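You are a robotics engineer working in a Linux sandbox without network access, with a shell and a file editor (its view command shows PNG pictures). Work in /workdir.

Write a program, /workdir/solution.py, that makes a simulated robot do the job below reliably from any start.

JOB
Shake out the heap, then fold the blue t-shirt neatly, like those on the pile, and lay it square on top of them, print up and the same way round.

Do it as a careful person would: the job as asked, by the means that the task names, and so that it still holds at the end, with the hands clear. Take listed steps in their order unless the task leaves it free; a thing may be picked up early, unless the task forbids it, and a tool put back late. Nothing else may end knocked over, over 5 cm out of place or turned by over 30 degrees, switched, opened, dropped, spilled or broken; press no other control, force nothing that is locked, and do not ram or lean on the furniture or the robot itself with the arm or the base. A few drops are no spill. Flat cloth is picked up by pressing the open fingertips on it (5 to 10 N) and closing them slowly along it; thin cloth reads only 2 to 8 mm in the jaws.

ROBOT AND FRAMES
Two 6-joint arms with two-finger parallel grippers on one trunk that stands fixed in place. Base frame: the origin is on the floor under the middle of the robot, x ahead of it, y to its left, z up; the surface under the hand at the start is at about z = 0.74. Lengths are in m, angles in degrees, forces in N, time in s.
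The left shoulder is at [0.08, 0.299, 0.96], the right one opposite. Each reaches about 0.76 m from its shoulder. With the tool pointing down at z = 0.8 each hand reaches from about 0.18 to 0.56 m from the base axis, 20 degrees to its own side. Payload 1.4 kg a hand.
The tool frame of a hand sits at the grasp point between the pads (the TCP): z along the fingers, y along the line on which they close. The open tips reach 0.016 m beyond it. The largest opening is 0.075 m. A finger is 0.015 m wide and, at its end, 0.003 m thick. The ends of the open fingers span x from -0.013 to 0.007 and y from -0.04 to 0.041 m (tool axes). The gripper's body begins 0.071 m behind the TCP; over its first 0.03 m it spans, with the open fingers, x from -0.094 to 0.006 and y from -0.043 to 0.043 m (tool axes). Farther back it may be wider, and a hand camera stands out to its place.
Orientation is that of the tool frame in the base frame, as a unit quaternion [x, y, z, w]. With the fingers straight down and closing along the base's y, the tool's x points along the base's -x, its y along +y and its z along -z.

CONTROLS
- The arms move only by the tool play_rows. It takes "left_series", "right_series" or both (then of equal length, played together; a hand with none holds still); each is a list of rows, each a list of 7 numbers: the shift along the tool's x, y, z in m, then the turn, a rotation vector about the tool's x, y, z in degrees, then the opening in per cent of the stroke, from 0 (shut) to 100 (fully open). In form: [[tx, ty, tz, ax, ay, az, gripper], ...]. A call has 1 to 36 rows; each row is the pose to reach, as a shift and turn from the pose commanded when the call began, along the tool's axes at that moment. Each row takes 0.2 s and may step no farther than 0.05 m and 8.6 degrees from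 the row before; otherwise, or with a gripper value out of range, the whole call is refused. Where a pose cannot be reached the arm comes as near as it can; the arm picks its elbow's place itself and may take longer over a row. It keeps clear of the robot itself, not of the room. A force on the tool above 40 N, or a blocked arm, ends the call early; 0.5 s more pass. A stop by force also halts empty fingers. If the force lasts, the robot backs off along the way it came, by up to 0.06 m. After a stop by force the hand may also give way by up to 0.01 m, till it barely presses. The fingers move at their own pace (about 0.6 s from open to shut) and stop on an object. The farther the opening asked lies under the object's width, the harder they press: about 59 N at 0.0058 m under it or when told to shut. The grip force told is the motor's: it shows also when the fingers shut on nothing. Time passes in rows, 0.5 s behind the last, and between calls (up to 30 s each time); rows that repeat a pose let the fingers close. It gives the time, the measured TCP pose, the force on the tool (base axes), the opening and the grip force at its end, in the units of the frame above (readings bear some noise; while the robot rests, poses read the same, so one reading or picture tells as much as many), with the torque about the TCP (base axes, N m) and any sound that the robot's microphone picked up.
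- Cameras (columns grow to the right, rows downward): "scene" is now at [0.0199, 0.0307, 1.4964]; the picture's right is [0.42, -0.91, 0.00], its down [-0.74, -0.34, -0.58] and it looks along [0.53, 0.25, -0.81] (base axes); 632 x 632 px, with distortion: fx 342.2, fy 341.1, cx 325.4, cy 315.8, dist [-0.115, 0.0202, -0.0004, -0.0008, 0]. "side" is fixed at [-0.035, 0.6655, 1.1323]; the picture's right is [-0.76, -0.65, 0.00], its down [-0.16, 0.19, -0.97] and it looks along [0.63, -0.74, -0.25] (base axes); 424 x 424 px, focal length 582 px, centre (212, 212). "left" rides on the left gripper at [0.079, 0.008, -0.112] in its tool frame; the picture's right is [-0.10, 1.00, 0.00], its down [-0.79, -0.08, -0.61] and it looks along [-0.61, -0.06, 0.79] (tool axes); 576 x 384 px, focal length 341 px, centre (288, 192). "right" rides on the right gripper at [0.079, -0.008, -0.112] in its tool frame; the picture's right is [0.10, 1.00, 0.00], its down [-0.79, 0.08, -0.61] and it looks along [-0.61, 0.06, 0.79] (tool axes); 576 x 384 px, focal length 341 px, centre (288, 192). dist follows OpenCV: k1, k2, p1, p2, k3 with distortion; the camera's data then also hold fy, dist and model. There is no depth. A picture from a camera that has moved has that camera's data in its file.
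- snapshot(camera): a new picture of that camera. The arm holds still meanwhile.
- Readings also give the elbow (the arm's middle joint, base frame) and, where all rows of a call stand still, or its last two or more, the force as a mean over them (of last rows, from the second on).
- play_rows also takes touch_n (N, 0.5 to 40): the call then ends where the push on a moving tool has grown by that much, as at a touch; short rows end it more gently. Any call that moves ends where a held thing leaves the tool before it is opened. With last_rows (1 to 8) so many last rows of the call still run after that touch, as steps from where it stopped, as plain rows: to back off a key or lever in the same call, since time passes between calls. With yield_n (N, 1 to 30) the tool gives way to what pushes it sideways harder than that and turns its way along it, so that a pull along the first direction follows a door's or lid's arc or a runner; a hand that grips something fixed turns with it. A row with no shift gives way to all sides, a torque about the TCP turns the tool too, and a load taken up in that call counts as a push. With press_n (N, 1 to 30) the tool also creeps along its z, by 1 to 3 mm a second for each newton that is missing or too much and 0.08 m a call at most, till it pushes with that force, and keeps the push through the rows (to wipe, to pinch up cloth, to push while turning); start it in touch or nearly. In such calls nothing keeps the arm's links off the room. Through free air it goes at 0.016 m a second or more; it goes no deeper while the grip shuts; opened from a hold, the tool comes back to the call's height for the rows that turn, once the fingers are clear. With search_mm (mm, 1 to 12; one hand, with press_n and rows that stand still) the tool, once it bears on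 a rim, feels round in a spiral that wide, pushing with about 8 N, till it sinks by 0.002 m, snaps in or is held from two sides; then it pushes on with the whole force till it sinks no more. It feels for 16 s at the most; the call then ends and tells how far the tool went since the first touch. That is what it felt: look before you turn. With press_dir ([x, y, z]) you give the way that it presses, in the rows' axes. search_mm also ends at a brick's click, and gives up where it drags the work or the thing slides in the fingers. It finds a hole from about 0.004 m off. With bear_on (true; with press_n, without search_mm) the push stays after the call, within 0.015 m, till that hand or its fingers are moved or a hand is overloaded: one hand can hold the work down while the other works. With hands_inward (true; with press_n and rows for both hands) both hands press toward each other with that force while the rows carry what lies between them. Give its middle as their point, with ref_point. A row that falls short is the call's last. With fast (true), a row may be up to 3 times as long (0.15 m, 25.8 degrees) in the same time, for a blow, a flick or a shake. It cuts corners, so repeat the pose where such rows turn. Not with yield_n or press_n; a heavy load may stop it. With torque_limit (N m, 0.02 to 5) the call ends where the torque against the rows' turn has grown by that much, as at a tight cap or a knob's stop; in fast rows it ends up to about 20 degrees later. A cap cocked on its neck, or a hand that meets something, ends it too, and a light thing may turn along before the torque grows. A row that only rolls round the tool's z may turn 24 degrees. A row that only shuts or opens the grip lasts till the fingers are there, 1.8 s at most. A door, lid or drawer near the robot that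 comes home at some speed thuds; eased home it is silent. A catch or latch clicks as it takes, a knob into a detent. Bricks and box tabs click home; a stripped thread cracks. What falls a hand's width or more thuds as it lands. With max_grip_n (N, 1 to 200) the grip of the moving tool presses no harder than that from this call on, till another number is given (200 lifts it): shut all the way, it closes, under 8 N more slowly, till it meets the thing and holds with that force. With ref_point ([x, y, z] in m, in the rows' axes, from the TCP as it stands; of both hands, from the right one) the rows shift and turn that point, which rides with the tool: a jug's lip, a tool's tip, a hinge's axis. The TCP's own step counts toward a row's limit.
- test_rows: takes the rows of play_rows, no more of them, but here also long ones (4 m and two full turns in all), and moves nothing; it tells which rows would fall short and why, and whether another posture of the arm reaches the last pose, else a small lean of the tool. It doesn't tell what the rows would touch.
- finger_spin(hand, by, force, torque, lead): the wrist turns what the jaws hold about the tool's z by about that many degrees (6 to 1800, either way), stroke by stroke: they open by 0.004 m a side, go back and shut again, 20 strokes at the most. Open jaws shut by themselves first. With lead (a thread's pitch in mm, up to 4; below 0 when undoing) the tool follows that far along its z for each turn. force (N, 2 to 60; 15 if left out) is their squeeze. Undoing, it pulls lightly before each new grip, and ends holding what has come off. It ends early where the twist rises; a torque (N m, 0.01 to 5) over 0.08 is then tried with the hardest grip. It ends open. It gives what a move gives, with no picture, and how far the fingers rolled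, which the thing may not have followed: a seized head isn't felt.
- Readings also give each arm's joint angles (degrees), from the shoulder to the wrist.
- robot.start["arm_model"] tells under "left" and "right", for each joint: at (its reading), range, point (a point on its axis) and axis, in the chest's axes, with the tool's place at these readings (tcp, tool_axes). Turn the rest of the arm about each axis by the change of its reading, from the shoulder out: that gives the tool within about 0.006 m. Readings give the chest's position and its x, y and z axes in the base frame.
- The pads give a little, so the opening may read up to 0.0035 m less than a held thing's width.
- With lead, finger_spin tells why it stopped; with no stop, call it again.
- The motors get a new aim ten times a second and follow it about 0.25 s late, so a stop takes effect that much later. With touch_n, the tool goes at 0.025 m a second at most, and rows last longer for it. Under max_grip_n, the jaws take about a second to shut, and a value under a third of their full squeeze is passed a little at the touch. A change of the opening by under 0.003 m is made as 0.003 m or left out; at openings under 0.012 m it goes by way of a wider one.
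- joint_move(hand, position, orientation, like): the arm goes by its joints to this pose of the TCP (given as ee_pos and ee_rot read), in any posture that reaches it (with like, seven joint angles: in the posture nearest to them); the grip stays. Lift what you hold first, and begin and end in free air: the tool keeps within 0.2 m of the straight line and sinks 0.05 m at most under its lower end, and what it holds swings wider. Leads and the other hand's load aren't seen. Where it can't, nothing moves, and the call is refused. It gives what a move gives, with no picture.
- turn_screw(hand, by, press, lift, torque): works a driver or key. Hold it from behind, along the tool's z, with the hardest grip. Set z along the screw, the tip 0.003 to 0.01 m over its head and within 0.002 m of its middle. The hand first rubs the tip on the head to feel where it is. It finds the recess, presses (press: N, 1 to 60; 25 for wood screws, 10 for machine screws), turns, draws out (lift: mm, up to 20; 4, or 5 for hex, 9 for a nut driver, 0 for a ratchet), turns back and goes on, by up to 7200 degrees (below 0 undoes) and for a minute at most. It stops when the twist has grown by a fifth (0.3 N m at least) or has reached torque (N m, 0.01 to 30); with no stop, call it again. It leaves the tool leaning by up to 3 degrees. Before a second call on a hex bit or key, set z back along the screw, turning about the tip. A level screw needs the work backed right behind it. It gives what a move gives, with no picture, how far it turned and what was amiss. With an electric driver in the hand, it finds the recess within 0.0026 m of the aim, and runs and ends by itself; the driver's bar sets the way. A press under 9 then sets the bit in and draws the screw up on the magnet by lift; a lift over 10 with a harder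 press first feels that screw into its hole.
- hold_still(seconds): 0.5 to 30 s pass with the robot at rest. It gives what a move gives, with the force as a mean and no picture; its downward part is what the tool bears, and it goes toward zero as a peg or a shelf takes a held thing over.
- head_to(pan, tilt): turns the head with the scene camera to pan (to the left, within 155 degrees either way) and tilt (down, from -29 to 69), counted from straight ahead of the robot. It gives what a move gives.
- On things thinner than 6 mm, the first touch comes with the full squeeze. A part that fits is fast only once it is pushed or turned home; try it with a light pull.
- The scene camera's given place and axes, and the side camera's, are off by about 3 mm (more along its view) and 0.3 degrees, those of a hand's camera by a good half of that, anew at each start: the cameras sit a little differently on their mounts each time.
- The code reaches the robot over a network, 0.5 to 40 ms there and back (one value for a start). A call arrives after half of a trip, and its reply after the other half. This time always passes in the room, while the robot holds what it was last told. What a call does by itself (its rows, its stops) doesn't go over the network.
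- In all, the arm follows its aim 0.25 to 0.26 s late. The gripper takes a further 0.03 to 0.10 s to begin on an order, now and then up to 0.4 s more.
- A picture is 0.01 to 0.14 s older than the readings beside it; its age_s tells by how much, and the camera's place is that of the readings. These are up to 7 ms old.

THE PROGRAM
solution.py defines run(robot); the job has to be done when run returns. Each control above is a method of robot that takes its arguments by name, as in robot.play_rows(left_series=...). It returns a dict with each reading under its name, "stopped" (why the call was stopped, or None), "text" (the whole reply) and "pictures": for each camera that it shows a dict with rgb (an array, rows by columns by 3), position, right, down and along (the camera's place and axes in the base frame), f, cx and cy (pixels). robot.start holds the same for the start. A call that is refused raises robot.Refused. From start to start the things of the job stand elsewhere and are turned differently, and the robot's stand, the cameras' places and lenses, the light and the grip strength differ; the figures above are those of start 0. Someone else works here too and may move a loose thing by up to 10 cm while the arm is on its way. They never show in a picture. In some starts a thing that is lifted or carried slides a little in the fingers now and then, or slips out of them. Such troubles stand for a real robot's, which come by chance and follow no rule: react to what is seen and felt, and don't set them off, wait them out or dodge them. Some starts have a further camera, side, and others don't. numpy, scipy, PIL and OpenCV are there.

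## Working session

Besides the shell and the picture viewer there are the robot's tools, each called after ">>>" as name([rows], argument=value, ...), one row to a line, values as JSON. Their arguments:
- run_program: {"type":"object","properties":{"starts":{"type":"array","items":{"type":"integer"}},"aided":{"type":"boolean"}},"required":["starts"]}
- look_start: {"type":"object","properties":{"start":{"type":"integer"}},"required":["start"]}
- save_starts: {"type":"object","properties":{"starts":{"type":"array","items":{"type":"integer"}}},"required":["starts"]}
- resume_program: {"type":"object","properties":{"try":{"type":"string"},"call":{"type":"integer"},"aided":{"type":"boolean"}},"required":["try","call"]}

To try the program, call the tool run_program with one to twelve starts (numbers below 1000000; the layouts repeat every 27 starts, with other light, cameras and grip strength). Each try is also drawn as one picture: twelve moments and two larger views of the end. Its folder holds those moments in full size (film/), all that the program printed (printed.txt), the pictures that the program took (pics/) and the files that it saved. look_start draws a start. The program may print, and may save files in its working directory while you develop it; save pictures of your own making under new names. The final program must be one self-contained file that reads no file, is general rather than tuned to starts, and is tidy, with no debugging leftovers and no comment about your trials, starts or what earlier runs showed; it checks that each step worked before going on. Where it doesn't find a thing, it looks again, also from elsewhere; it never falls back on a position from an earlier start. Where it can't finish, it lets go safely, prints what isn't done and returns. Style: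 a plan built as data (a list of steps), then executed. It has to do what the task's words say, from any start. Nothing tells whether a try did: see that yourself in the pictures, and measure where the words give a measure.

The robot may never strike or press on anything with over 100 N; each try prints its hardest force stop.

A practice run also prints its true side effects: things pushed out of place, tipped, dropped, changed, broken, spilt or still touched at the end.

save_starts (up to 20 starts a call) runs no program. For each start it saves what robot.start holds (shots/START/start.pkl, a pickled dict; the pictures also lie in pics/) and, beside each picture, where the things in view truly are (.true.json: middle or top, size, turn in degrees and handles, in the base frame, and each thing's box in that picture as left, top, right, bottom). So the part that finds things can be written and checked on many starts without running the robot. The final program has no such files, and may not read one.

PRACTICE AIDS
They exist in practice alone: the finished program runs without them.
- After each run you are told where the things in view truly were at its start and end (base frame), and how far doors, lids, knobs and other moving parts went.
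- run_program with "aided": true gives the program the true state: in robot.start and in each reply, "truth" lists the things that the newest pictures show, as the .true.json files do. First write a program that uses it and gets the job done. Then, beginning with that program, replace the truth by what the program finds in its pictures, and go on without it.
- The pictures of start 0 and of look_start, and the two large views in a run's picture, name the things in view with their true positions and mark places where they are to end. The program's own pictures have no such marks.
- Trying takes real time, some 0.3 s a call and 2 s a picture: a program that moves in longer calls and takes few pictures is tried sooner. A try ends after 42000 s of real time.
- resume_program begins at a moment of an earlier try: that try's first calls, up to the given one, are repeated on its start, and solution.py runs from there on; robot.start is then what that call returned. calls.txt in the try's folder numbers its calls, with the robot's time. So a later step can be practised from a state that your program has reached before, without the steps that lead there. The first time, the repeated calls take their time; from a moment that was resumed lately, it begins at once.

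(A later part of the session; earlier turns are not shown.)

```bash
cd /workdir; for k in 0 1 3 4 5 6 7 8 9 10 11 15; do echo "== $k"; grep -E "TUNE|STEP|TROUBLE|MISS|flat misfit|sleeves|span" runs/011_start$k/log.txt | cut -c1-150 | head -24; done
```

```text
== 0
TUNE {'shoulder': 0.195, 'open': 50}
STEP find the table and the pile t 0.0
STEP shake out the heap t 3.5
STEP spread the shirt t 19.7
STEP lay it on its face t 21.9
  flat misfit 0.0108 body 0.0086 area 0.104 [0.364 0.327] 285.52 False
TROUBLE the shirt does not lie flat on its face
STEP spread the shirt t 40.4
STEP lay it on its face t 40.4
  flat misfit 0.0116 body 0.0086 area 0.097 [0.165 0.161] 355.0 False
TROUBLE the shirt does not lie flat on its face
STEP spread the shirt t 58.6
  sleeves [(array([ 0.582, -0.114]), 1), (array([ 0.4  , -0.052]), -1), (array([ 0.366, -0.028]), -1), (array([0.606, 0.302]), -1)] face up False area
  span 0.461 sag 0.043
  sleeves [] face up False area 0.129
  span 0.467 sag 0.067
  sleeves [(array([0.618, 0.09 ]), 1)] face up False area 0.101
  span 0.468 sag 0.037
STEP lay it on its face t 160.1
  flat misfit 0.0122 body 0.0100 area 0.083 [0.131 0.09 ] -3.48 False
TROUBLE the shirt does not lie flat on its face
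STEP spread the shirt t 178.1
== 1
TUNE {'shoulder': 0.195, 'open': 35}
STEP find the table and the pile t 0.0
STEP shake out the heap t 3.5
STEP spread the shirt t 23.1
  sleeves [(array([0.366, 0.034]), 1), (array([0.404, 0.15 ]), 1), (array([0.588, 0.114]), -1)] face up False area 0.041
  span 0.415 sag 0.064
  sleeves [(array([0.642, 0.14 ]), 1)] face up False area 0.098
  MISS ['left', 'right']
  span 0.446 sag 0.037
  sleeves [] face up False area 0.129
  span 0.456 sag -0.050
  sleeves [(array([0.628, 0.502]), -1), (array([0.632, 0.5  ]), 1), (array([0.5  , 0.496]), -1), (array([0.664, 0.394]), -1)] face up False area 0.043
  span 0.400 sag 0.019
== 3
TUNE {'shoulder': 0.1725, 'open': 35}
STEP find the table and the pile t 0.0
STEP shake out the heap t 3.1
STEP spread the shirt t 19.4
  sleeves [(array([0.374, 0.202]), 1), (array([0.518, 0.394]), -1), (array([0.466, 0.28 ]), -1)] face up False area 0.059
  span 0.438 sag 0.034
  sleeves [(array([0.3  , 0.144]), 1)] face up False area 0.132
  span 0.460 sag 0.064
  sleeves [(array([0.608, 0.334]), -1), (array([0.61 , 0.332]), -1)] face up False area 0.106
  span 0.473 sag 0.067
  sleeves [(array([0.666, 0.288]), -1)] face up False area 0.119
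  span 0.465 sag 0.070
  span 0.478 sag 0.058
STEP lay it on its face t 164.1
  flat misfit 0.0121 body 0.0103 area 0.109 [0.186 0.044] 20.0 False
TROUBLE the shirt does not lie flat on its face
STEP spread the shirt t 181.9
== 4
TUNE {'shoulder': 0.1725, 'open': 35}
STEP find the table and the pile t 0.0
STEP shake out the heap t 3.4
STEP spread the shirt t 18.8
  sleeves [(array([0.48 , 0.228]), -1), (array([0.426, 0.14 ]), -1), (array([0.414, 0.074]), 1)] face up True area 0.046
  MISS ['left']
  span 0.435 sag 0.013
  sleeves [(array([0.302, 0.19 ]), 1)] face up True area 0.140
  span 0.448 sag 0.049
STEP lay it on its face t 96.7
  flat misfit 0.0109 body 0.0073 area 0.111 [0.143 0.006] 9.0 False
TROUBLE the shirt does not lie flat on its face
STEP spread the shirt t 114.2
  sleeves [(array([0.576, 0.276]), 1), (array([0.3  , 0.118]), -1)] face up False area 0.111
  span 0.396 sag 0.037
  sleeves [(array([0.53 , 0.132]), -1)] face up True area 0.073
  span 0.436 sag 0.037
== 5
TUNE {'shoulder': 0.15, 'open': 50}
STEP find the table and the pile t 0.0
STEP shake out the heap t 3.5
STEP spread the shirt t 23.4
  sleeves [(array([0.408, 0.42 ]), -1), (array([0.572, 0.292]), 1)] face up False area 0.064
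  span 0.473 sag 0.007
  sleeves [(array([0.47, 0.4 ]), 1)] face up True area 0.090
  span 0.471 sag 0.028
STEP lay it on its face t 97.6
  flat misfit 0.0094 body 0.0037 area 0.138 [0.419 0.397] 286.0 False
TROUBLE the shirt does not lie flat on its face
STEP spread the shirt t 114.3
  sleeves [(array([0.238, 0.178]), -1), (array([0.568, 0.374]), 1), (array([0.302, 0.144]), 1)] face up False area 0.138
  span 0.448 sag -0.008
  sleeves [] face up False area 0.146
== 6
TUNE {'shoulder': 0.1725, 'open': 35}
STEP find the table and the pile t 0.0
STEP shake out the heap t 3.5
STEP spread the shirt t 19.2
  sleeves [(array([0.428, 0.344]), 1), (array([0.388, 0.254]), 1)] face up True area 0.064
  MISS ['left']
  span 0.457 sag 0.046
  sleeves [(array([0.626, 0.152]), 1), (array([0.526, 0.108]), 1)] face up False area 0.086
TROUBLE the right hand has lost the cloth
STEP spread the shirt t 104.7
  sleeves [(array([0.632, 0.456]), 1), (array([0.394, 0.278]), 1), (array([0.476, 0.494]), -1), (array([0.482, 0.274]), -1), (array([0.638, 0.384]), 1
  span 0.399 sag 0.031
  sleeves [(array([0.648, 0.262]), 1)] face up False area 0.110
  MISS ['left']
  span 0.452 sag 0.046
== 7
TUNE {'shoulder': 0.1725, 'open': 50}
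STEP find the table and the pile t 0.0
STEP shake out the heap t 3.0
STEP spread the shirt t 19.1
  sleeves [(array([0.52, 0.24]), -1), (array([0.466, 0.162]), -1), (array([0.466, 0.16 ]), -1), (array([ 0.576, -0.118]), -1)] face up True area 0.046
  span 0.440 sag 0.043
  sleeves [(array([0.662, 0.324]), -1)] face up False area 0.109
  span 0.471 sag 0.055
STEP lay it on its face t 103.8
  flat misfit 0.0110 body 0.0091 area 0.116 [0.374 0.355] 289.0 False
TROUBLE the shirt does not lie flat on its face
STEP spread the shirt t 125.1
  sleeves [(array([0.574, 0.368]), -1), (array([0.332, 0.118]), -1)] face up False area 0.116
  span 0.399 sag 0.016
  sleeves [(array([0.578, 0.186]), -1), (array([0.504, 0.248]), -1)] face up False area 0.072
== 8
TUNE {'shoulder': 0.15, 'open': 35}
STEP find the table and the pile t 0.0
STEP shake out the heap t 3.4
STEP spread the shirt t 18.8
  sleeves [(array([0.3  , 0.418]), 1), (array([0.4  , 0.468]), -1), (array([0.504, 0.442]), -1), (array([0.452, 0.468]), -1)] face up False area 0.071
  span 0.462 sag 0.055
  sleeves [(array([0.656, 0.114]), 1)] face up False area 0.112
  span 0.459 sag 0.073
  span 0.473 sag 0.079
  span 0.498 sag 0.058
  sleeves [(array([0.582, 0.398]), -1)] face up False area 0.115
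  span 0.458 sag 0.043
  sleeves [(array([0.642, 0.376]), -1), (array([0.62 , 0.128]), 1)] face up False area 0.123
  span 0.470 sag 0.028
STEP lay it on its face t 165.3
  flat misfit 0.0098 body 0.0084 area 0.132 [0.284 0.397] 306.0 False
TROUBLE the shirt does not lie flat on its face
STEP spread the shirt t 189.1
== 9
TUNE {'shoulder': 0.15, 'open': 35}
STEP find the table and the pile t 0.0
STEP shake out the heap t 3.1
STEP spread the shirt t 18.5
STEP lay it on its face t 20.8
  flat misfit 0.0114 body 0.0084 area 0.098 [ 0.521 -0.111] 99.0 False
TROUBLE the shirt does not lie flat on its face
STEP spread the shirt t 38.4
  sleeves [(array([0.364, 0.352]), -1), (array([0.288, 0.178]), -1), (array([0.65 , 0.348]), -1), (array([0.59 , 0.382]), 1), (array([0.606, 0.382]), 
  span 0.420 sag 0.022
  sleeves [(array([ 0.514, -0.064]), -1)] face up False area 0.096
  span 0.482 sag 0.022
STEP lay it on its face t 109.4
  flat misfit 0.0096 body 0.0068 area 0.140 [0.338 0.318] 303.52 False
TROUBLE the shirt does not lie flat on its face
STEP spread the shirt t 131.1
  sleeves [(array([0.224, 0.178]), -1), (array([0.388, 0.354]), -1), (array([0.608, 0.338]), 1), (array([0.566, 0.37 ]), 1)] face up False area 0.140
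  span 0.448 sag 0.019
  sleeves [(array([ 0.53, -0.04]), -1)] face up False area 0.093
== 10
TUNE {'shoulder': 0.15, 'open': 35}
STEP find the table and the pile t 0.0
STEP shake out the heap t 3.0
STEP spread the shirt t 22.6
  sleeves [(array([0.536, 0.184]), -1), (array([0.384, 0.046]), 1)] face up False area 0.039
  span 0.424 sag 0.040
  sleeves [(array([0.686, 0.104]), 1), (array([0.486, 0.028]), -1)] face up True area 0.120
  MISS ['right']
  span 0.485 sag 0.019
  sleeves [] face up False area 0.054
  MISS ['left']
  span 0.365 sag 0.034
  sleeves [(array([0.648, 0.15 ]), 1)] face up True area 0.105
  span 0.494 sag 0.058
  sleeves [(array([0.656, 0.338]), -1)] face up False area 0.105
== 11
TUNE {'shoulder': 0.195, 'open': 35}
STEP find the table and the pile t 0.0
STEP shake out the heap t 3.0
STEP spread the shirt t 22.6
  sleeves [(array([0.55 , 0.208]), 1), (array([0.62 , 0.108]), -1), (array([0.58, 0.02]), -1)] face up False area 0.045
  span 0.462 sag 0.040
  sleeves [(array([0.662, 0.09 ]), 1), (array([0.628, 0.334]), -1)] face up False area 0.123
  span 0.452 sag 0.103
  span 0.488 sag 0.082
  span 0.514 sag 0.031
  sleeves [(array([0.624, 0.39 ]), -1), (array([0.428, 0.458]), 1)] face up False area 0.115
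  span 0.433 sag -0.008
  sleeves [(array([0.656, 0.374]), -1), (array([0.552, 0.388]), -1), (array([0.424, 0.438]), 1)] face up False area 0.111
  MISS ['left']
  span 0.447 sag 0.031
STEP lay it on its face t 171.6
  flat misfit 0.0116 body 0.0088 area 0.092 [0.133 0.074] 15.48 False
TROUBLE the shirt does not lie flat on its face
STEP spread the shirt t 193.5
== 15
TUNE {'shoulder': 0.15, 'open': 35}
STEP find the table and the pile t 0.0
STEP shake out the heap t 3.0
STEP spread the shirt t 18.3
  sleeves [(array([0.514, 0.438]), -1), (array([0.31 , 0.384]), 1), (array([0.414, 0.446]), -1), (array([0.412, 0.442]), -1), (array([0.396, 0.392]), 
  span 0.453 sag 0.061
  sleeves [(array([0.658, 0.118]), 1)] face up False area 0.116
  span 0.469 sag 0.046
  sleeves [(array([0.568, 0.376]), -1), (array([0.464, 0.362]), -1)] face up False area 0.108
  span 0.426 sag 0.058
  sleeves [(array([0.288, 0.222]), 1)] face up True area 0.137
  MISS ['left']
  MISS ['left']
  span 0.430 sag 0.049
```

```bash
cd /workdir; cat dev/p3_job.py
```

```text
# ---------------------------------------------------------------- the job

PARK = {"left": np.array([0.17, 0.55, 0.965, 60, 5]), "right": np.array([0.17, -0.55, 0.965, -60, 5])}
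HALF_FOLDED, INSET = 0.106, 0.02
TUNE = {"shoulder": 0.1725, "open": 50}


def roomiest(table, side, angles, on_table, in_reach):
    """The placing that best keeps some points on the free table top and others within a hand's reach."""
    x, y, angle = (a.ravel() for a in np.meshgrid(np.arange(0.22, 0.6, 0.008), np.arange(-0.24, 0.56, 0.008), angles))
    cos, sin = np.cos(np.radians(angle)), np.sin(np.radians(angle))

    def placed(point):
        return np.stack([x + point[0] * cos - side * point[1] * sin, y + point[0] * sin + side * point[1] * cos], axis=-1)

    margins = [table.free.depth(placed(point)) for point in on_table]
    for hand, point, reach in in_reach:
        margins += [reach - np.linalg.norm(placed(point) - SHOULDER[hand][:2], axis=1), placed(point)[:, 0] - 0.24]
    best = int(np.argmin(np.exp(-np.array(margins).clip(-0.3) / 0.012).sum(axis=0)))
    log("  station", x[best], y[best], angle[best], np.array(margins)[:, best])  # DEV
    return Placing((x[best], y[best]), angle[best], side)


class Job:
    def __init__(self, robot):
        self.robot, self.arms = robot, Arms(robot)
        self.table = self.spreading = self.folding = self.shirt = self.shoulders = self.placing = None
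        self.let_go_at = []

    # ------------------------------------------------------------ looking

    def picture(self, tag=""):
        reply = self.robot.snapshot(camera="scene")
        log_look(reply, tag)  # DEV
        return reply["pictures"]["scene"]

    def park(self):
        arms = self.arms
        hands = [hand for hand in HANDS if distance(arms.pose[hand][:3], PARK[hand][:3]) > 0.02]
        if hands:
            arms.play({hand: [(arms.shifted(hand, up=max(0, 0.88 - arms.pose[hand][2])), None), (PARK[hand], 50)]
                       for hand in hands}, speed=0.55)
        for hand in sorted(arms.unsure):
            arms.anchor(hand)

    def survey(self):
        """Finds table and pile, and chooses where to spread the shirt and where to fold it."""
        self.park()
        for pan, tilt in ((3, 55), (-15, 52), (15, 50), (0, 45)):
            self.robot.head_to(pan=pan, tilt=tilt)
            try:
                return self.lay_out(Table(self.picture("survey")))
            except Trouble as trouble:
                missing = trouble
        raise missing

    def lay_out(self, table):
        self.table, self.arms.pile = table, table.pile
        self.spreading = roomiest(
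            table, -1, np.arange(70, 135, 3.0),
            [(0, -0.02), (0.54, -0.02), (-0.02, 0.2), (0.57, 0.2), (0.06, 0.39), (0.47, 0.39), (0.6, 0.14)],
            [("right", (0, 0), PINCH_REACH), ("left", (0.54, 0), PINCH_REACH), ("left", (0.14, 0.33), PINCH_REACH),
             ("left", (0.42, 0.33), PINCH_REACH), ("right", (0.05, 0.16), PINCH_REACH), ("right", (0, 0.4), 0.78)])
        self.folding = roomiest(
            table, 1, np.arange(-110, -55, 2.0),
            [(0.04, -0.152), (0.14, -0.22), (LENGTH, -HALF_WIDTH), (LENGTH, 0), HEM, CUFF_TOP, CUFF_LOW],
            [("left", (0.14, 0.2), PINCH_REACH), ("right", (0.45, 0.15), PINCH_REACH), ("left", (0.45, 0.086), PINCH_REACH),
             ("right", (0.04, -0.12), 0.69), ("left", (0.44, 0.12), 0.73), ("right", (0.04, -0.086), 0.69)])
        log("  pile", table.pile)  # DEV

    def clear_view(self, tag=""):
        """Takes the hands out of the way and looks for the shirt, and whether the pile is where it was."""
        self.park()
        camera = self.picture(tag)
        try:
            if distance(self.table.find_pile(camera)[0], self.table.pile[0]) > 0.015:
                self.lay_out(Table(camera))
        except Trouble:
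            pass
        try:
            self.shirt = self.table.shirt(camera)
        except Trouble:
            self.survey()
            self.shirt = self.table.shirt(self.picture(tag))
        return self.shirt

    # ------------------------------------------------------------ holding cloth

    def grips(self, points):
        """Poses in which the hands can pinch at these points, or None."""
        wishes = {}
        for hand, point in points.items():
            away = point - SHOULDER[hand][:2]
            far = max(0.0, np.linalg.norm(away) - 0.42)
            wishes[hand] = facing(hand, point - (0.004 + 0.04 * far) * unit(heading(away)), TABLE - 0.012 - 0.06 * far)
        poses, gap = self.arms.resolved(wishes)
        log("  grips", points, poses, round(gap, 3))  # DEV
        in_reach = all(distance(poses[hand][:2], wishes[hand][:2]) < 0.02 for hand in poses)
        return poses if in_reach and gap > 0.015 and min(map(self.table.top_depth, points.values())) > 0.012 else None

    def pinch(self, points):
        """Presses the open fingertips on the cloth and closes them along it; a hand that misses tries farther in."""
        def at(hand, z):
            return np.array([*poses[hand][:2], z, *poses[hand][3:]])

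        arms, middle = self.arms, self.shirt.points.mean(axis=0)
        for attempt in range(3):
            poses = self.grips(points)
            if poses is None:
                raise Trouble("the cloth is out of reach")
            if attempt == 0:
                arms.play({hand: [(at(hand, 0.85), TUNE["open"])] for hand in poses}, speed=0.5)
            arms.play({hand: [(at(hand, z), TUNE["open"] + 20 * attempt) for z in (0.81, 0.77, 0.75, 0.737, poses[hand][2] - 0.005 * attempt)]
                       + [(None, None), (None, 0)] for hand in poses})
            points = {hand: point + 0.012 * unit(heading(middle - point)) for hand, point in points.items() if not arms.holds(hand)}
            if not points:
                return
            log("  MISS", list(points))  # DEV
        raise Trouble("the fingers catch no cloth")

    def check_hold(self, hands):
        for hand in hands:
            if not self.arms.holds(hand):
                raise Trouble(f"the {hand} hand has lost the cloth")

    def release(self, hands, press=0.0):
        """Opens the fingers, smoothing the pinched cloth out if they press on it, and lifts them."""
        arms = self.arms
        self.let_go_at = [arms.position(hand)[:2] for hand in hands]
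        arms.play({hand: [(arms.shifted(hand, up=-press), None), (None, 50), (arms.shifted(hand, up=0.02), None),
                          (arms.shifted(hand, up=0.06), None)] for hand in hands})

    def shake(self, hands):
        arms = self.arms
        arms.play({hand: [(arms.shifted(hand, up=-0.09), None), (arms.pose[hand], None)] * 2 + [(None, None)] for hand in hands}, speed=0.65)
        self.check_hold(hands)

    def carry(self, stages, speed):
        self.arms.play({hand: [(stage[hand], None) for stage in stages] for hand in stages[0]}, speed=speed)

    def lay_line(self, point):
        """Lifts the shirt by one point, shakes it and lays it down at full length, that point to the right."""
        def over(along, z, tilt):
            return {"left": facing("left", self.spreading.at((along, 0.14)), z, tilt)}

        self.pinch({"left": point})
        self.carry([{"left": self.arms.shifted("left", up=0.14)}, over(0.46, 1.36, 80)], speed=0.5)
        self.shake(["left"])
        self.carry([over(0.58, 1.33, 80), over(0.01, 0.765, 10)], speed=0.33)
        self.release(["left"])

    def lay_across(self, ends):
        """Lifts the shirt by two ends, pulls it taut, shakes it and draws it over the table toward the robot."""
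        def place(out=0.22, z=1.2, tilt=70):
            start = max(0.0, (0.5 - span) / 2)
            return {hand: facing(hand, self.spreading.at((along, out)), z, tilt) for hand, along in zip(HANDS, (start + span, start))}

        arms = self.arms
        self.pinch(ends)
        span = min(0.5, distance(*(arms.position(hand) for hand in HANDS)) - 0.01)
        self.carry([{hand: arms.shifted(hand, up=0.1) for hand in HANDS}, place()], speed=0.4)
        for _ in range(4):
            self.check_hold(HANDS)
            slack = self.slack()
            if slack < 0.002 or span >= 0.56:
                break
            span = min(0.56, span + float(np.clip(slack, 0.01, 0.12)))
            self.carry([place()], speed=0.225)
            if slack < 0.02:
                break
        self.shake(HANDS)
        hang = TABLE + (0.35 if span > 0.45 else 0.43)
        self.carry([place(0.44, hang + 0.06, 80), place(0.43, hang - 0.02, 75), place(0.07, 0.8, 20), place(0.0, 0.752, 8)], speed=0.3)
        self.release(HANDS)

    def slack(self):
        """By how much the cloth between the raised hands is longer than their span, judged by its sag."""
        ends, drops = [self.arms.position(hand) for hand in HANDS], np.arange(-0.05, 0.25, 0.003)
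        colours = colours_at(self.picture("held"), (np.mean(ends, axis=0) - drops[:, None] * [0, 0, 1])[None])
        sag = drops[np.argmax(colours["blue"][0] | colours["yellow"][0])]
        log("  span %.3f sag %.3f" % (distance(*ends), sag))  # DEV
        return math.hypot(distance(*ends), 2 * max(sag, 0)) - distance(*ends)

    def fold_over(self, points, crease, angle, layers):
        """Pinches points and carries them over a crease to their mirror places."""
        arms, paths = self.arms, {}
        self.pinch(points)
        for hand in points:
            along, out = to_local(crease, angle, arms.position(hand)[:2])
            paths[hand] = [(np.array([*to_base(crease, angle, (along, out * math.cos(turn))),
                                      TABLE + layers + (0.7 * abs(out) + 0.01) * math.sin(turn), arms.pose[hand][3], 8]), None)
                           for turn in np.radians([20, 45, 70, 95, 120, 145, 165, 180])]
        arms.play(paths, speed=0.2)
        self.picture("fold held")  # DEV
        self.check_hold(points)
        self.release(list(points), press=0.008)

    # ------------------------------------------------------------ steps

    def shake_out(self):
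        """Lifts the heap by its near edge, shakes it and lays it down in a line."""
        shirt = self.clear_view("heap")
        self.lay_line(shirt.tip_toward(heading(SHOULDER["left"][:2] / 2 - shirt.points.mean(axis=0))))

    def spread(self):
        """Lays the shirt out by one end after another till it lies face up with both shoulders in reach."""
        for _ in range(ROUNDS):
            shirt = self.clear_view("laid")
            self.shoulders = next(filter(self.grips, self.shoulder_grips(shirt)), None)
            if self.shoulders:
                return
            first = next((point for point in self.first_grips(shirt) if self.grips({"left": point})), None)
            self.lay_line(shirt.tip_at(shirt.points.mean(axis=0), 0.2) if first is None else first)
            shirt = self.clear_view("line")
            ends = {hand: shirt.tip_toward(self.spreading.angle + turn) for hand, turn in zip(HANDS, (0, 180))}
            if distance(*ends.values()) > 0.36:
                self.lay_across(ends)
        raise Trouble("the shirt does not open")

    def shoulder_grips(self, shirt):
        """Points on the two shoulders by which the shirt will hang with its print toward the robot."""
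        for cuff, side in shirt.sleeves(self.let_go_at):
            line = shirt.shoulder_line(cuff, side)
            if line is not None:
                line = line if (side < 0) == shirt.face_up else line[::-1]
                points = {hand: shirt.tip_at(half[np.argmax(np.linalg.norm(half - half[0], axis=1) > TUNE["shoulder"])])
                          for hand, half in zip(HANDS, (line, line[::-1]))}
                if abs(wrap(heading(points["left"] - points["right"]) - 70)) < 100:
                    yield points

    def first_grips(self, shirt):
        """Where to take the shirt next: best by the sleeve that belongs in the right hand."""
        sleeves, wanted = shirt.sleeves(self.let_go_at), 1 if shirt.face_up else -1
        log("  sleeves", [(shirt.outline[k], side) for k, side in sleeves], "face up", shirt.face_up, "area %.3f" % shirt.area)  # DEV
        if len(self.let_go_at) != 1:
            for cuff, side in sleeves:
                line = shirt.shoulder_line(cuff, side)
                if line is not None:
                    yield shirt.tip_at(line[0 if side == wanted else -1])
            misfit, placing = BODY.matches(shirt, 2)[0]
            if misfit < 0.005:
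                yield shirt.tip_near(to_base(placing.origin, placing.angle, (0.1, 0.33 * wanted)))
            yield from (shirt.tip_at(shirt.outline[cuff]) for cuff, side in sleeves)
            yield shirt.tip_toward(self.spreading.angle - 90)
        yield from (shirt.tip_toward(self.spreading.angle + turn) for turn in (0, -90, 180, 90))

    def lay_face_down(self):
        """Lifts the shirt by its shoulders, shakes it and draws it flat over the folding place."""
        def place(down, z, tilt):
            return {hand: facing(hand, self.folding.at((down, side * span / 2)), z, tilt) for hand, side in zip(HANDS, (1, -1))}

        arms = self.arms
        self.pinch(self.shoulders)
        span = distance(*(arms.position(hand) for hand in HANDS))
        self.carry([{hand: arms.shifted(hand, up=0.12) for hand in HANDS}, place(0.33, 1.28, 70)], speed=0.4)
        self.shake(HANDS)
        self.picture("by shoulders")  # DEV
        if "side" in self.robot.start["pictures"]: log_look(self.robot.snapshot(camera="side"), "by shoulders")  # DEV
        self.carry([place(0.47, 1.22, 75), place(0.45, 1.16, 70), place(0.1, 0.805, 20), place(0.03, 0.752, 8)], speed=0.3)
        self.check_hold(HANDS)
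        self.release(HANDS)
        shirt = self.clear_view("flat")
        misfit, placing = WHOLE.matches(shirt, 0, cap=0.015)[0]
        log("  flat misfit %.4f body %.4f area %.3f" % (misfit, BODY.matches(shirt, 2)[0][0], shirt.area), placing.origin, placing.angle, shirt.face_up)  # DEV
        if shirt.face_up or misfit > 0.009 or abs(wrap(placing.angle - self.folding.angle)) > 25:
            raise Trouble("the shirt does not lie flat on its face")
        self.placing = Placing(placing.origin, placing.angle, 1)

    def fold_side(self, side, crease, angle):
        shirt = self.shirt
        points = shirt.points[(shirt.field[shirt.mask] > 0.017) & (self.table.top_depth(shirt.points) > 0.022)]
        down, out = (self.placing.own(points) * [1, side]).T
        near_enough = np.linalg.norm(points - SHOULDER["left"][:2], axis=1) < PINCH_REACH - 0.02
        self.fold_over({"left": points[np.argmax(out - 3 * np.maximum(abs(down - 0.14) - 0.03, 0) + near_enough)],
                        "right": points[np.argmax(out + down)]}, crease, angle, 0.008)

    def fold_near_side(self):
        """Folds the near side and its sleeve onto the back."""
        self.fold_side(-1, self.placing.at((0, -HALF_FOLDED)), self.placing.angle)

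    def fold_far_side(self):
        """Folds the far side in, so that a strip as wide as the pile is left."""
        own = self.placing.own(self.clear_view("one side").outline)
        near = own[(own[:, 1] < 0) & (own[:, 0] > 0.08) & (own[:, 0] < LENGTH - 0.06)]
        slope, offset = np.polyfit(*near.T, 1)
        log("  near edge at collar %.3f hem %.3f" % (offset, offset + slope * LENGTH))  # DEV
        self.fold_side(1, self.placing.at((0, offset + 2 * HALF_FOLDED)), self.placing.angle + math.degrees(slope))

    def fold_hem(self):
        """Folds the hem up to the shoulders."""
        middle, angle, size = self.clear_view("strip").box(self.placing.angle)
        log("  strip", middle, angle, size)  # DEV
        self.fold_over({hand: to_base(middle, angle, (size[0] / 2 - INSET, side * (size[1] / 2 - INSET))) for hand, side in zip(HANDS, (1, -1))},
                       middle + 0.008 * unit(angle), angle + 90, 0.014)

    def lay_on_pile(self):
        """Lifts the folded shirt by its fold, turns its face up and draws it onto the pile."""
        arms = self.arms
        middle, angle, size = self.clear_view("packet").box(self.placing.angle)
        log("  packet", middle, angle, size)  # DEV
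        pile, collar = self.table.pile
        half = size[1] / 2 - INSET
        fold, end = to_base(middle, angle, (size[0] / 2 - INSET, 0)), to_base(pile, collar, (INSET - size[0] / 2, 0))
        turn = wrap(collar - angle)

        def pair(centre, towards):
            return {hand: to_base(centre, towards, (0, side * half)) for hand, side in zip(HANDS, (1, -1))}

        def stage(centre, share, z, tilt):
            return {hand: facing(hand, point, z, tilt) for hand, point in pair(centre, angle + share * turn).items()}

        self.pinch(pair(fold, angle))
        lifted, beyond = fold - 0.1 * unit(angle), end + (size[0] - 0.01) * unit(collar)
        high = PILE_TOP + size[0] + 0.025
        stages = [stage(lifted, 0, high, 20)]
        stages += [stage(lifted + share * (beyond - lifted), share, high, 20 + 50 * share) for share in np.linspace(0.2, 1, 5)]
        self.carry(stages, speed=0.225)
        self.check_hold(HANDS)
        self.picture("hanging")  # DEV
        if "side" in self.robot.start["pictures"]: log_look(self.robot.snapshot(camera="side"), "hanging")  # DEV
        self.carry([stage(beyond, 1, high - 0.045, 70), stage(end + 0.04 * unit(collar), 1, PILE_TOP + 0.045, 20),
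                    stage(end, 1, PILE_TOP + 0.014, 8)], speed=0.15)
        self.picture("placed held")  # DEV
        self.release(HANDS, press=0.008)
        self.park()
        self.picture("final")  # DEV
        if "side" in self.robot.start["pictures"]: log_look(self.robot.snapshot(camera="side"), "final")  # DEV

    def let_go(self):
        """Lowers whatever is held onto the table, opens the hands and takes them clear."""
        arms = self.arms
        for _ in range(4):
            try:
                empty = [hand for hand in HANDS if arms.opening[hand] < 10 and not arms.holds(hand)]
                if empty:
                    arms.play({hand: [(None, 50)] for hand in empty})
                holding = [hand for hand in HANDS if arms.holds(hand)]
                if self.spreading and any(arms.pose[hand][2] > 0.82 for hand in holding):
                    self.carry([{hand: facing(hand, self.spreading.at((0.4 if hand == "left" else 0.12, 0.1)), 0.78) for hand in holding}], speed=0.3)
                if holding:
                    self.release(holding)
                self.let_go_at = []
                return self.park()
            except (Trouble, self.robot.Refused):
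                continue


# Each step: what it does, how, and which step to go back to if it fails.
PLAN = [
    ("find the table and the pile", Job.survey, 0),
    ("shake out the heap", Job.shake_out, 1),
    ("spread the shirt", Job.spread, 2),
    ("lay it on its face", Job.lay_face_down, 2),
    ("fold the near side in", Job.fold_near_side, 2),
    ("fold the far side in", Job.fold_far_side, 2),
    ("fold the hem up", Job.fold_hem, 2),
    ("lay it on the pile", Job.lay_on_pile, 2),
]
ROUNDS, SETBACKS = 8, 6


def run(robot):
    robot = Counting(robot)  # DEV
    job, step, setbacks = Job(robot), 0, 0
    variant = int(robot.start["pictures"]["scene"]["f"] * 10)  # DEV
    TUNE.update(shoulder=[0.15, 0.1725, 0.195][variant % 3], open=[50, 35][variant % 2]); log("TUNE", TUNE)  # DEV
    while step < len(PLAN):
        name, action, back_to = PLAN[step]
        log("STEP", name, "t", job.arms.reading["time"])  # DEV
        try:
            action(job)
            step += 1
        except (Trouble, robot.Refused) as trouble:
            log("TROUBLE", trouble)  # DEV
            job.let_go()
            setbacks += 1
            if setbacks > SETBACKS or step > 3:
                print(f"Not done: {name} ({trouble}).")
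                return
            step = back_to
```

```bash
cd /workdir; cat dev/p0_head.py dev/d_log.py dev/p1_arm.py
```

```text
import math

import cv2
import numpy as np
from scipy import ndimage
from scipy.spatial.distance import cdist
from scipy.spatial.transform import Rotation

TABLE, PILE_TOP = 0.74, 0.793
FOLDED, BOARD = np.array([0.244, 0.215]), np.array([0.30, 0.25])
HANDS = ("left", "right")


import time, pickle, json, traceback
np.set_printoptions(precision=3, suppress=True, linewidth=200, legacy="1.25")
LOG = {"t0": time.time(), "n": 0, "moves": [], "looks": [], "time": 0, "limit": 175, "step": ""}
def log(*a):
    if a[0] == "STEP": LOG["step"] = a[1]
    with open("log.txt", "a") as f: print(*a, file=f)
class TimeUp(Exception): pass
class Counting:
    def __init__(s, r): s._r = r; s.start = r.start; s.Refused = r.Refused
    def __getattr__(s, name):
        def f(**kw):
            early = LOG["step"].startswith(("shake", "spread"))
            if early and LOG["time"] > LOG["limit"] and name == "snapshot": raise TimeUp()
            o = getattr(s._r, name)(**kw); LOG["n"] += 1; LOG["last"] = o; LOG["time"] = o.get("time", LOG["time"])
            if name == "joint_move": log("  #%d joint_move" % LOG["n"], o["time"])
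            return o
        return f
def log_move(arms, paths, chunk):
    r = arms.reading
    s = f"  #{LOG['n']} t={r['time']} real={time.time()-LOG['t0']:.0f} rows={len(chunk)}" + (f" STOP={r['stopped']}" if r['stopped'] else "")
    gap = min(arm_gaps(row.get('left', arms.pose['left'])[None, :5], row.get('right', arms.pose['right'])[None, :5])[0, 0] for row in chunk)
    if gap < 0.06: s += f" gap={gap:.3f}"
    for h in paths:
        s += f"\n      {h[0]} {arms.pose[h][:3]} y{arms.pose[h][3]:.0f} t{arms.pose[h][4]:.0f} err={((arms.position(h)-arms.pose[h][:3])*1000).round().astype(int)} F={np.round(r[h+'_wrist_force']).astype(int)} w={arms.width(h)*1000:.1f}"
    extra = [l for l in r['text'].split('\n') if not l.startswith(('left_', 'right_', 'time', 'chest', 'head', 'left joints allow', 'right joints allow'))]
    if extra: s += f"\n      TEXT {extra}"
    log(s)
    LOG["moves"].append(dict(n=LOG['n'], rows=chunk, r={k: v for k, v in r.items() if k not in ('pictures', 'arm_model')}))
    pickle.dump(LOG["moves"], open("moves.pkl", "wb"))
def log_look(reply, tag=""):
    t = [t for t in reply.get("truth", []) if t["name"] == "blue t-shirt"]
    log(f"  #{LOG['n']} LOOK {tag}", *([{k: v for k, v in t[0].items() if k not in ("name", "corners")}] if t else []))
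    LOG["looks"].append(dict(n=LOG['n'], tag=tag, truth=reply.get("truth"), r={k: v for k, v in reply.items() if k not in ('pictures', 'text', 'arm_model', 'truth')}))
    pickle.dump(LOG["looks"], open("looks.pkl", "wb"))


class Trouble(Exception):
    """A step did not work out."""


def heading(vector):
    return math.degrees(math.atan2(vector[1], vector[0]))


def unit(angle):
    return np.array([math.cos(math.radians(angle)), math.sin(math.radians(angle))])


def wrap(angle):
    return (angle + 180) % 360 - 180


def distance(a, b):
    return float(np.linalg.norm(np.asarray(a) - b))


def to_base(origin, angle, points):
    """Points given along and to the left of a heading, in the base frame."""
    return origin + np.asarray(points) @ np.array([unit(angle), unit(angle + 90)])


def to_local(origin, angle, points):
    return (np.asarray(points) - origin) @ np.array([unit(angle), unit(angle + 90)]).T


# ---------------------------------------------------------------- arm geometry
# A pose is (x, y, z, yaw, tilt): the fingertips are at x, y, z, the jaws close along a level line,
# and the fingers lean by tilt from straight down toward the heading yaw.

SHOULDER = {"left": np.array([0.06, 0.3, 0.96]), "right": np.array([0.06, -0.3, 0.96])}
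UPPER_ARM, FOREARM, FOREARM_BEND = 0.264, math.hypot(0.245, 0.06), math.atan2(0.06, 0.245)
JOINT_LOW, JOINT_HIGH = np.array([-140, -60, 6, -82, 10, -110]), np.array([140, 110, 164, 82, 170, 110])
PLATE_LOW, PLATE_HIGH = np.array([-0.3, -0.42, 0.765]), np.array([0.157, 0.42, 0.842])
HAND_POINTS = np.array([[0, 0, -0.016], [-0.02, 0, -0.061], [-0.042, 0, -0.106], [-0.044, 0, -0.146], [0.079, 0, -0.128]])
RADII_AT_PLATE = np.array([0.04] * 4 + [0.069] * 2 + [0.033, 0.059, 0.059, 0.068, 0.03])
RADII_AT_ARM = np.array([0.075, 0.051, 0.051, 0.051, 0.03, 0.064, 0.025, 0.028, 0.039, 0.044, 0.008])
PINCH_REACH, FINGERTIP = 0.675, 0.016


def tool_axes(yaw, tilt):
    cy, sy, ct, st = (f(np.radians(a)) for a in (yaw, tilt) for f in (np.cos, np.sin))
    return np.stack([np.stack(row, axis=-1) for row in
                     ([-cy * ct, -sy, cy * st], [-sy * ct, cy, sy * st], [-st, 0 * st, -ct])], axis=-2)


def tool_frame(pose):
    """Place and axes of the tool frame at a pose."""
    axes = tool_axes(pose[3], pose[4])
    return pose[:3] - FINGERTIP * axes[:, 2], axes


def solve_arm(hand, poses):
    """Joint angles, spare reach, and points along the forearm and hand."""
    axes = tool_axes(poses[:, 3], poses[:, 4])
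    x, y, z = np.moveaxis(axes, -1, 0)
    wrist = poses[:, :3] - 0.1823 * z - 0.044 * x - SHOULDER[hand]
    swing = np.arctan2(wrist[:, 1], wrist[:, 0])
    out, up = np.stack([np.cos(swing), np.sin(swing), 0 * swing], axis=-1), np.array([0.0, 0.0, 1.0])
    aside = np.arcsin(np.clip(z[:, 1] * out[:, 0] - z[:, 0] * out[:, 1], -1, 1))
    pitch = np.arctan2(-z[:, 2], (z * out).sum(axis=1))
    r, h = (wrist * out).sum(axis=1) - 0.02 - 0.074 * np.cos(pitch), wrist[:, 2] + 0.074 * np.sin(pitch)
    d = np.clip(np.hypot(r, h), 0.02, UPPER_ARM + FOREARM - 1e-6)
    upper = np.arctan2(h, r) + np.arccos((UPPER_ARM**2 + d * d - FOREARM**2) / (2 * UPPER_ARM * d))
    fore = upper - np.arccos((d * d - UPPER_ARM**2 - FOREARM**2) / (2 * UPPER_ARM * FOREARM)) - FOREARM_BEND
    level = -out * np.sin(pitch)[:, None] - up * np.cos(pitch)[:, None]
    roll = np.arctan2(-(y * level).sum(axis=1), (x * level).sum(axis=1))
    joints = np.degrees(np.stack([swing, np.pi / 2 - upper, upper - fore, pitch + fore, np.pi / 2 + aside, roll], axis=-1))
    elbow = out * (0.02 + UPPER_ARM * np.cos(upper))[:, None] + up * UPPER_ARM * np.sin(upper)[:, None]
    forearm_end = out * (r + 0.02)[:, None] + up * h[:, None]
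    arm = np.stack([elbow + t * (forearm_end - elbow) for t in (0, 0.25, 0.5, 0.75, 1)] + [wrist], axis=1)
    points = np.concatenate([SHOULDER[hand] + arm, poses[:, None, :3] + np.einsum("kj,nij->nki", HAND_POINTS, axes)], axis=1)
    return joints, UPPER_ARM + FOREARM - np.hypot(r, h), points


def arm_gaps(left_poses, right_poses):
    """The gap between the arms for each left pose (rows) with each right pose (columns)."""
    left, right = solve_arm("left", left_poses)[2], solve_arm("right", right_poses)[2]
    gaps = cdist(left.reshape(-1, 3), right.reshape(-1, 3)).reshape(*left.shape[:2], *right.shape[:2])
    return (gaps - RADII_AT_ARM[:, None, None] - RADII_AT_ARM).min(axis=(1, 3))


CHANGES = np.array(sorted(((0, 0, 0, yaw, tilt) for yaw in range(-120, 121, 6) for tilt in range(-120, 121, 3)),
                          key=lambda change: math.hypot(change[3], change[4])), float)


def facing(hand, point, z, tilt=8.0):
    """A pose over a point with the hand facing away from its shoulder."""
    return np.array([point[0], point[1], z, heading(np.asarray(point[:2]) - SHOULDER[hand][:2]), tilt])


# ---------------------------------------------------------------- moving

class Arms:
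    """Plays paths of poses and keeps track of what each hand was last told."""

    def __init__(self, robot):
        self.robot, self.reading = robot, robot.start
        self.pose, self.frame, self.unsure, self.pile = {}, {}, set(), None
        self.opening = {hand: 100.0 if self.width(hand) > 0.01 else 0.0 for hand in HANDS}
        for hand in HANDS:
            self.adopt_reading(hand)

    def position(self, hand):
        return self.reading[hand + "_ee_pos"] + Rotation.from_quat(self.reading[hand + "_ee_rot"]).apply([0, 0, FINGERTIP])

    def width(self, hand):
        return self.reading[hand + "_gripper_width"]

    def holds(self, hand):
        return self.opening[hand] < 10 and self.width(hand) > 0.0007

    def adopt_reading(self, hand):
        axes = Rotation.from_quat(self.reading[hand + "_ee_rot"]).as_matrix()
        yaw = heading([axes[1, 1], -axes[0, 1]])
        self.pose[hand] = np.array([*self.position(hand), yaw, heading([-axes[2, 2], axes[:2, 2] @ unit(yaw)])])
        self.frame[hand] = (np.array(self.reading[hand + "_ee_pos"]), axes)
        self.unsure.add(hand)

    def anchor(self, hand):
        """Tells a hand its pose outright, so that later shifts start from a known place."""
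        place, axes = self.frame[hand]
        self.reading = self.robot.joint_move(hand=hand, position=place.tolist(), orientation=Rotation.from_matrix(axes).as_quat().tolist())
        self.unsure.discard(hand)

    def allowed(self, hand, poses):
        """Which poses are in reach and keep the hand off table, pile, base plate and its own shoulder."""
        joints, spare, points = solve_arm(hand, poses)
        to_plate = np.linalg.norm(points - np.clip(points, PLATE_LOW, PLATE_HIGH), axis=-1) - RADII_AT_PLATE
        camera = points[:, -1, 2] + np.maximum(TABLE - poses[:, 2], 0)
        over_pile = self.pile is not None and np.all(np.abs(to_local(*self.pile, points[:, -1, :2])) < FOLDED / 2 + 0.04, axis=1)
        return ((spare > 0.006) & np.all((joints > JOINT_LOW) & (joints < JOINT_HIGH), axis=1)
                & (to_plate.min(axis=1) > 0.008) & (camera > np.where(over_pile, PILE_TOP, TABLE) + 0.038)
                & (np.linalg.norm(points[:, 4:] - SHOULDER[hand], axis=-1).min(axis=1) > 0.12))

    def near_poses(self, hand, pose):
        """Allowed poses at this place, the least turned first; if there are none, at the nearest place with some."""
        pose = np.array(pose, float)
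        for _ in range(60):
            options = pose + CHANGES
            options = options[(options[:, 4] > -16) & (options[:, 4] < 125)]
            options = options[self.allowed(hand, options)]
            if len(options):
                return options
            away = pose[:2] - SHOULDER[hand][:2]
            pose[:2] += 0.004 * (-away / np.linalg.norm(away) if np.linalg.norm(away) > 0.5 else unit(0))
        raise Trouble(f"the {hand} hand cannot reach its place")

    def resolved(self, wishes):
        """Allowed poses near the wished ones that keep the arms apart, and the gap between the arms."""
        poses = {hand: np.array(wishes.get(hand, self.pose[hand]), float)[None] for hand in HANDS}
        if all(self.allowed(hand, poses[hand])[0] for hand in wishes) and arm_gaps(*poses.values()) > 0.035:
            return {hand: poses[hand][0] for hand in wishes}, 0.035
        options = {hand: self.near_poses(hand, poses[hand][0]) if hand in wishes else poses[hand] for hand in HANDS}
        for stride in (1, 5):
            left, right = (options[hand][:60 * stride:stride] for hand in HANDS)
            gaps = arm_gaps(left, right)
            if gaps.max() > 0.035:
                break
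        turned = [np.linalg.norm((some - poses[hand])[:, 3:], axis=1) for hand, some in zip(HANDS, (left, right))]
        cost = np.hypot(turned[0][:, None], turned[1]) + 3000 * np.maximum(0.035 - gaps, 0)
        i, j = np.unravel_index(np.argmin(cost), cost.shape)
        return {hand: pose for hand, pose in zip(HANDS, (left[i], right[j])) if hand in wishes}, gaps[i, j]

    def rows_through(self, paths, step, turn):
        """Pose and opening of each hand, row by row, along waypoints (pose, opening); None keeps what was."""
        def needed(a, b):
            return max(1, *(math.ceil(max(distance(a[hand][:3], b[hand][:3]) / step,
                                          distance(a[hand][3:5], b[hand][3:5]) / turn) - 0.03) for hand in a))

        def settled(row):
            poses = self.resolved({hand: state[:5] for hand, state in row.items()})[0]
            return {hand: np.append(poses[hand], row[hand][5]) for hand in row}

        def between(a, b, count):
            return [{hand: a[hand] + (b[hand] - a[hand]) * k / count for hand in a} for k in range(1, count + 1)]

        rows = [{hand: np.append(self.pose[hand], self.opening[hand]) for hand in paths}]
        for waypoint in zip(*paths.values()):
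            goal = {hand: np.append(rows[-1][hand][:5] if pose is None else pose, rows[-1][hand][5] if opening is None else opening)
                    for hand, (pose, opening) in zip(paths, waypoint)}
            if all(pose is None for pose, _ in waypoint):
                rows.append(goal)
                continue
            goal = settled(goal)
            for row in [settled(row) for row in between(rows[-1], goal, needed(rows[-1], goal))[:-1]] + [goal]:
                rows += between(rows[-1], row, needed(rows[-1], row))
        return rows[1:]

    def play(self, paths, speed=0.225):
        """Moves the named hands together through their waypoints."""
        fast = speed > 0.24
        rows = self.rows_through(paths, speed * 0.2, min(24.0, 34 * speed) if fast else 8.0)
        shortfalls = 0
        while rows:
            played = self.play_rows(rows[:36], fast)
            rows = rows[played:]
            if self.reading["stopped"]:
                raise Trouble(self.reading["stopped"])
            if "out of reach" in self.reading["text"]:
                shortfalls += 1
                if shortfalls > 4:
                    raise Trouble("an arm keeps falling short of its path")
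                if rows:
                    rows[:1] = self.rows_through({hand: [(state[:5], state[5])] for hand, state in rows[0].items()},
                                                 speed * 0.2, 8.0)

    def play_rows(self, rows, fast):
        """Plays rows in one call and returns how many of them were played."""
        series = {}
        for hand in rows[0]:
            origin, axes = self.frame[hand]
            series[hand + "_series"] = [
                [*((tool_frame(row[hand])[0] - origin) @ axes).tolist(),
                 *Rotation.from_matrix(axes.T @ tool_axes(*row[hand][3:5])).as_rotvec(degrees=True).tolist(),
                 float(np.clip(row[hand][5], 0, 100))] for row in rows]
        self.reading = self.robot.play_rows(**series, fast=fast)
        cut_short = self.reading["stopped"] or "out of reach" in self.reading["text"]
        last = len(rows) - 1
        if cut_short:
            last = int(np.argmin([sum(distance(row[hand][:3], self.position(hand)) for hand in row) for row in rows]))
        for hand, state in rows[last].items():
            self.pose[hand], self.opening[hand], self.frame[hand] = state[:5].copy(), state[5], tool_frame(state)
        log_move(self, rows[0], rows)  # DEV
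        if cut_short:
            for hand in rows[0]:
                self.adopt_reading(hand)
        return last + 1

    def shifted(self, hand, shift=(0.0, 0.0), up=0.0):
        return self.pose[hand] + [shift[0], shift[1], up, 0, 0]
```

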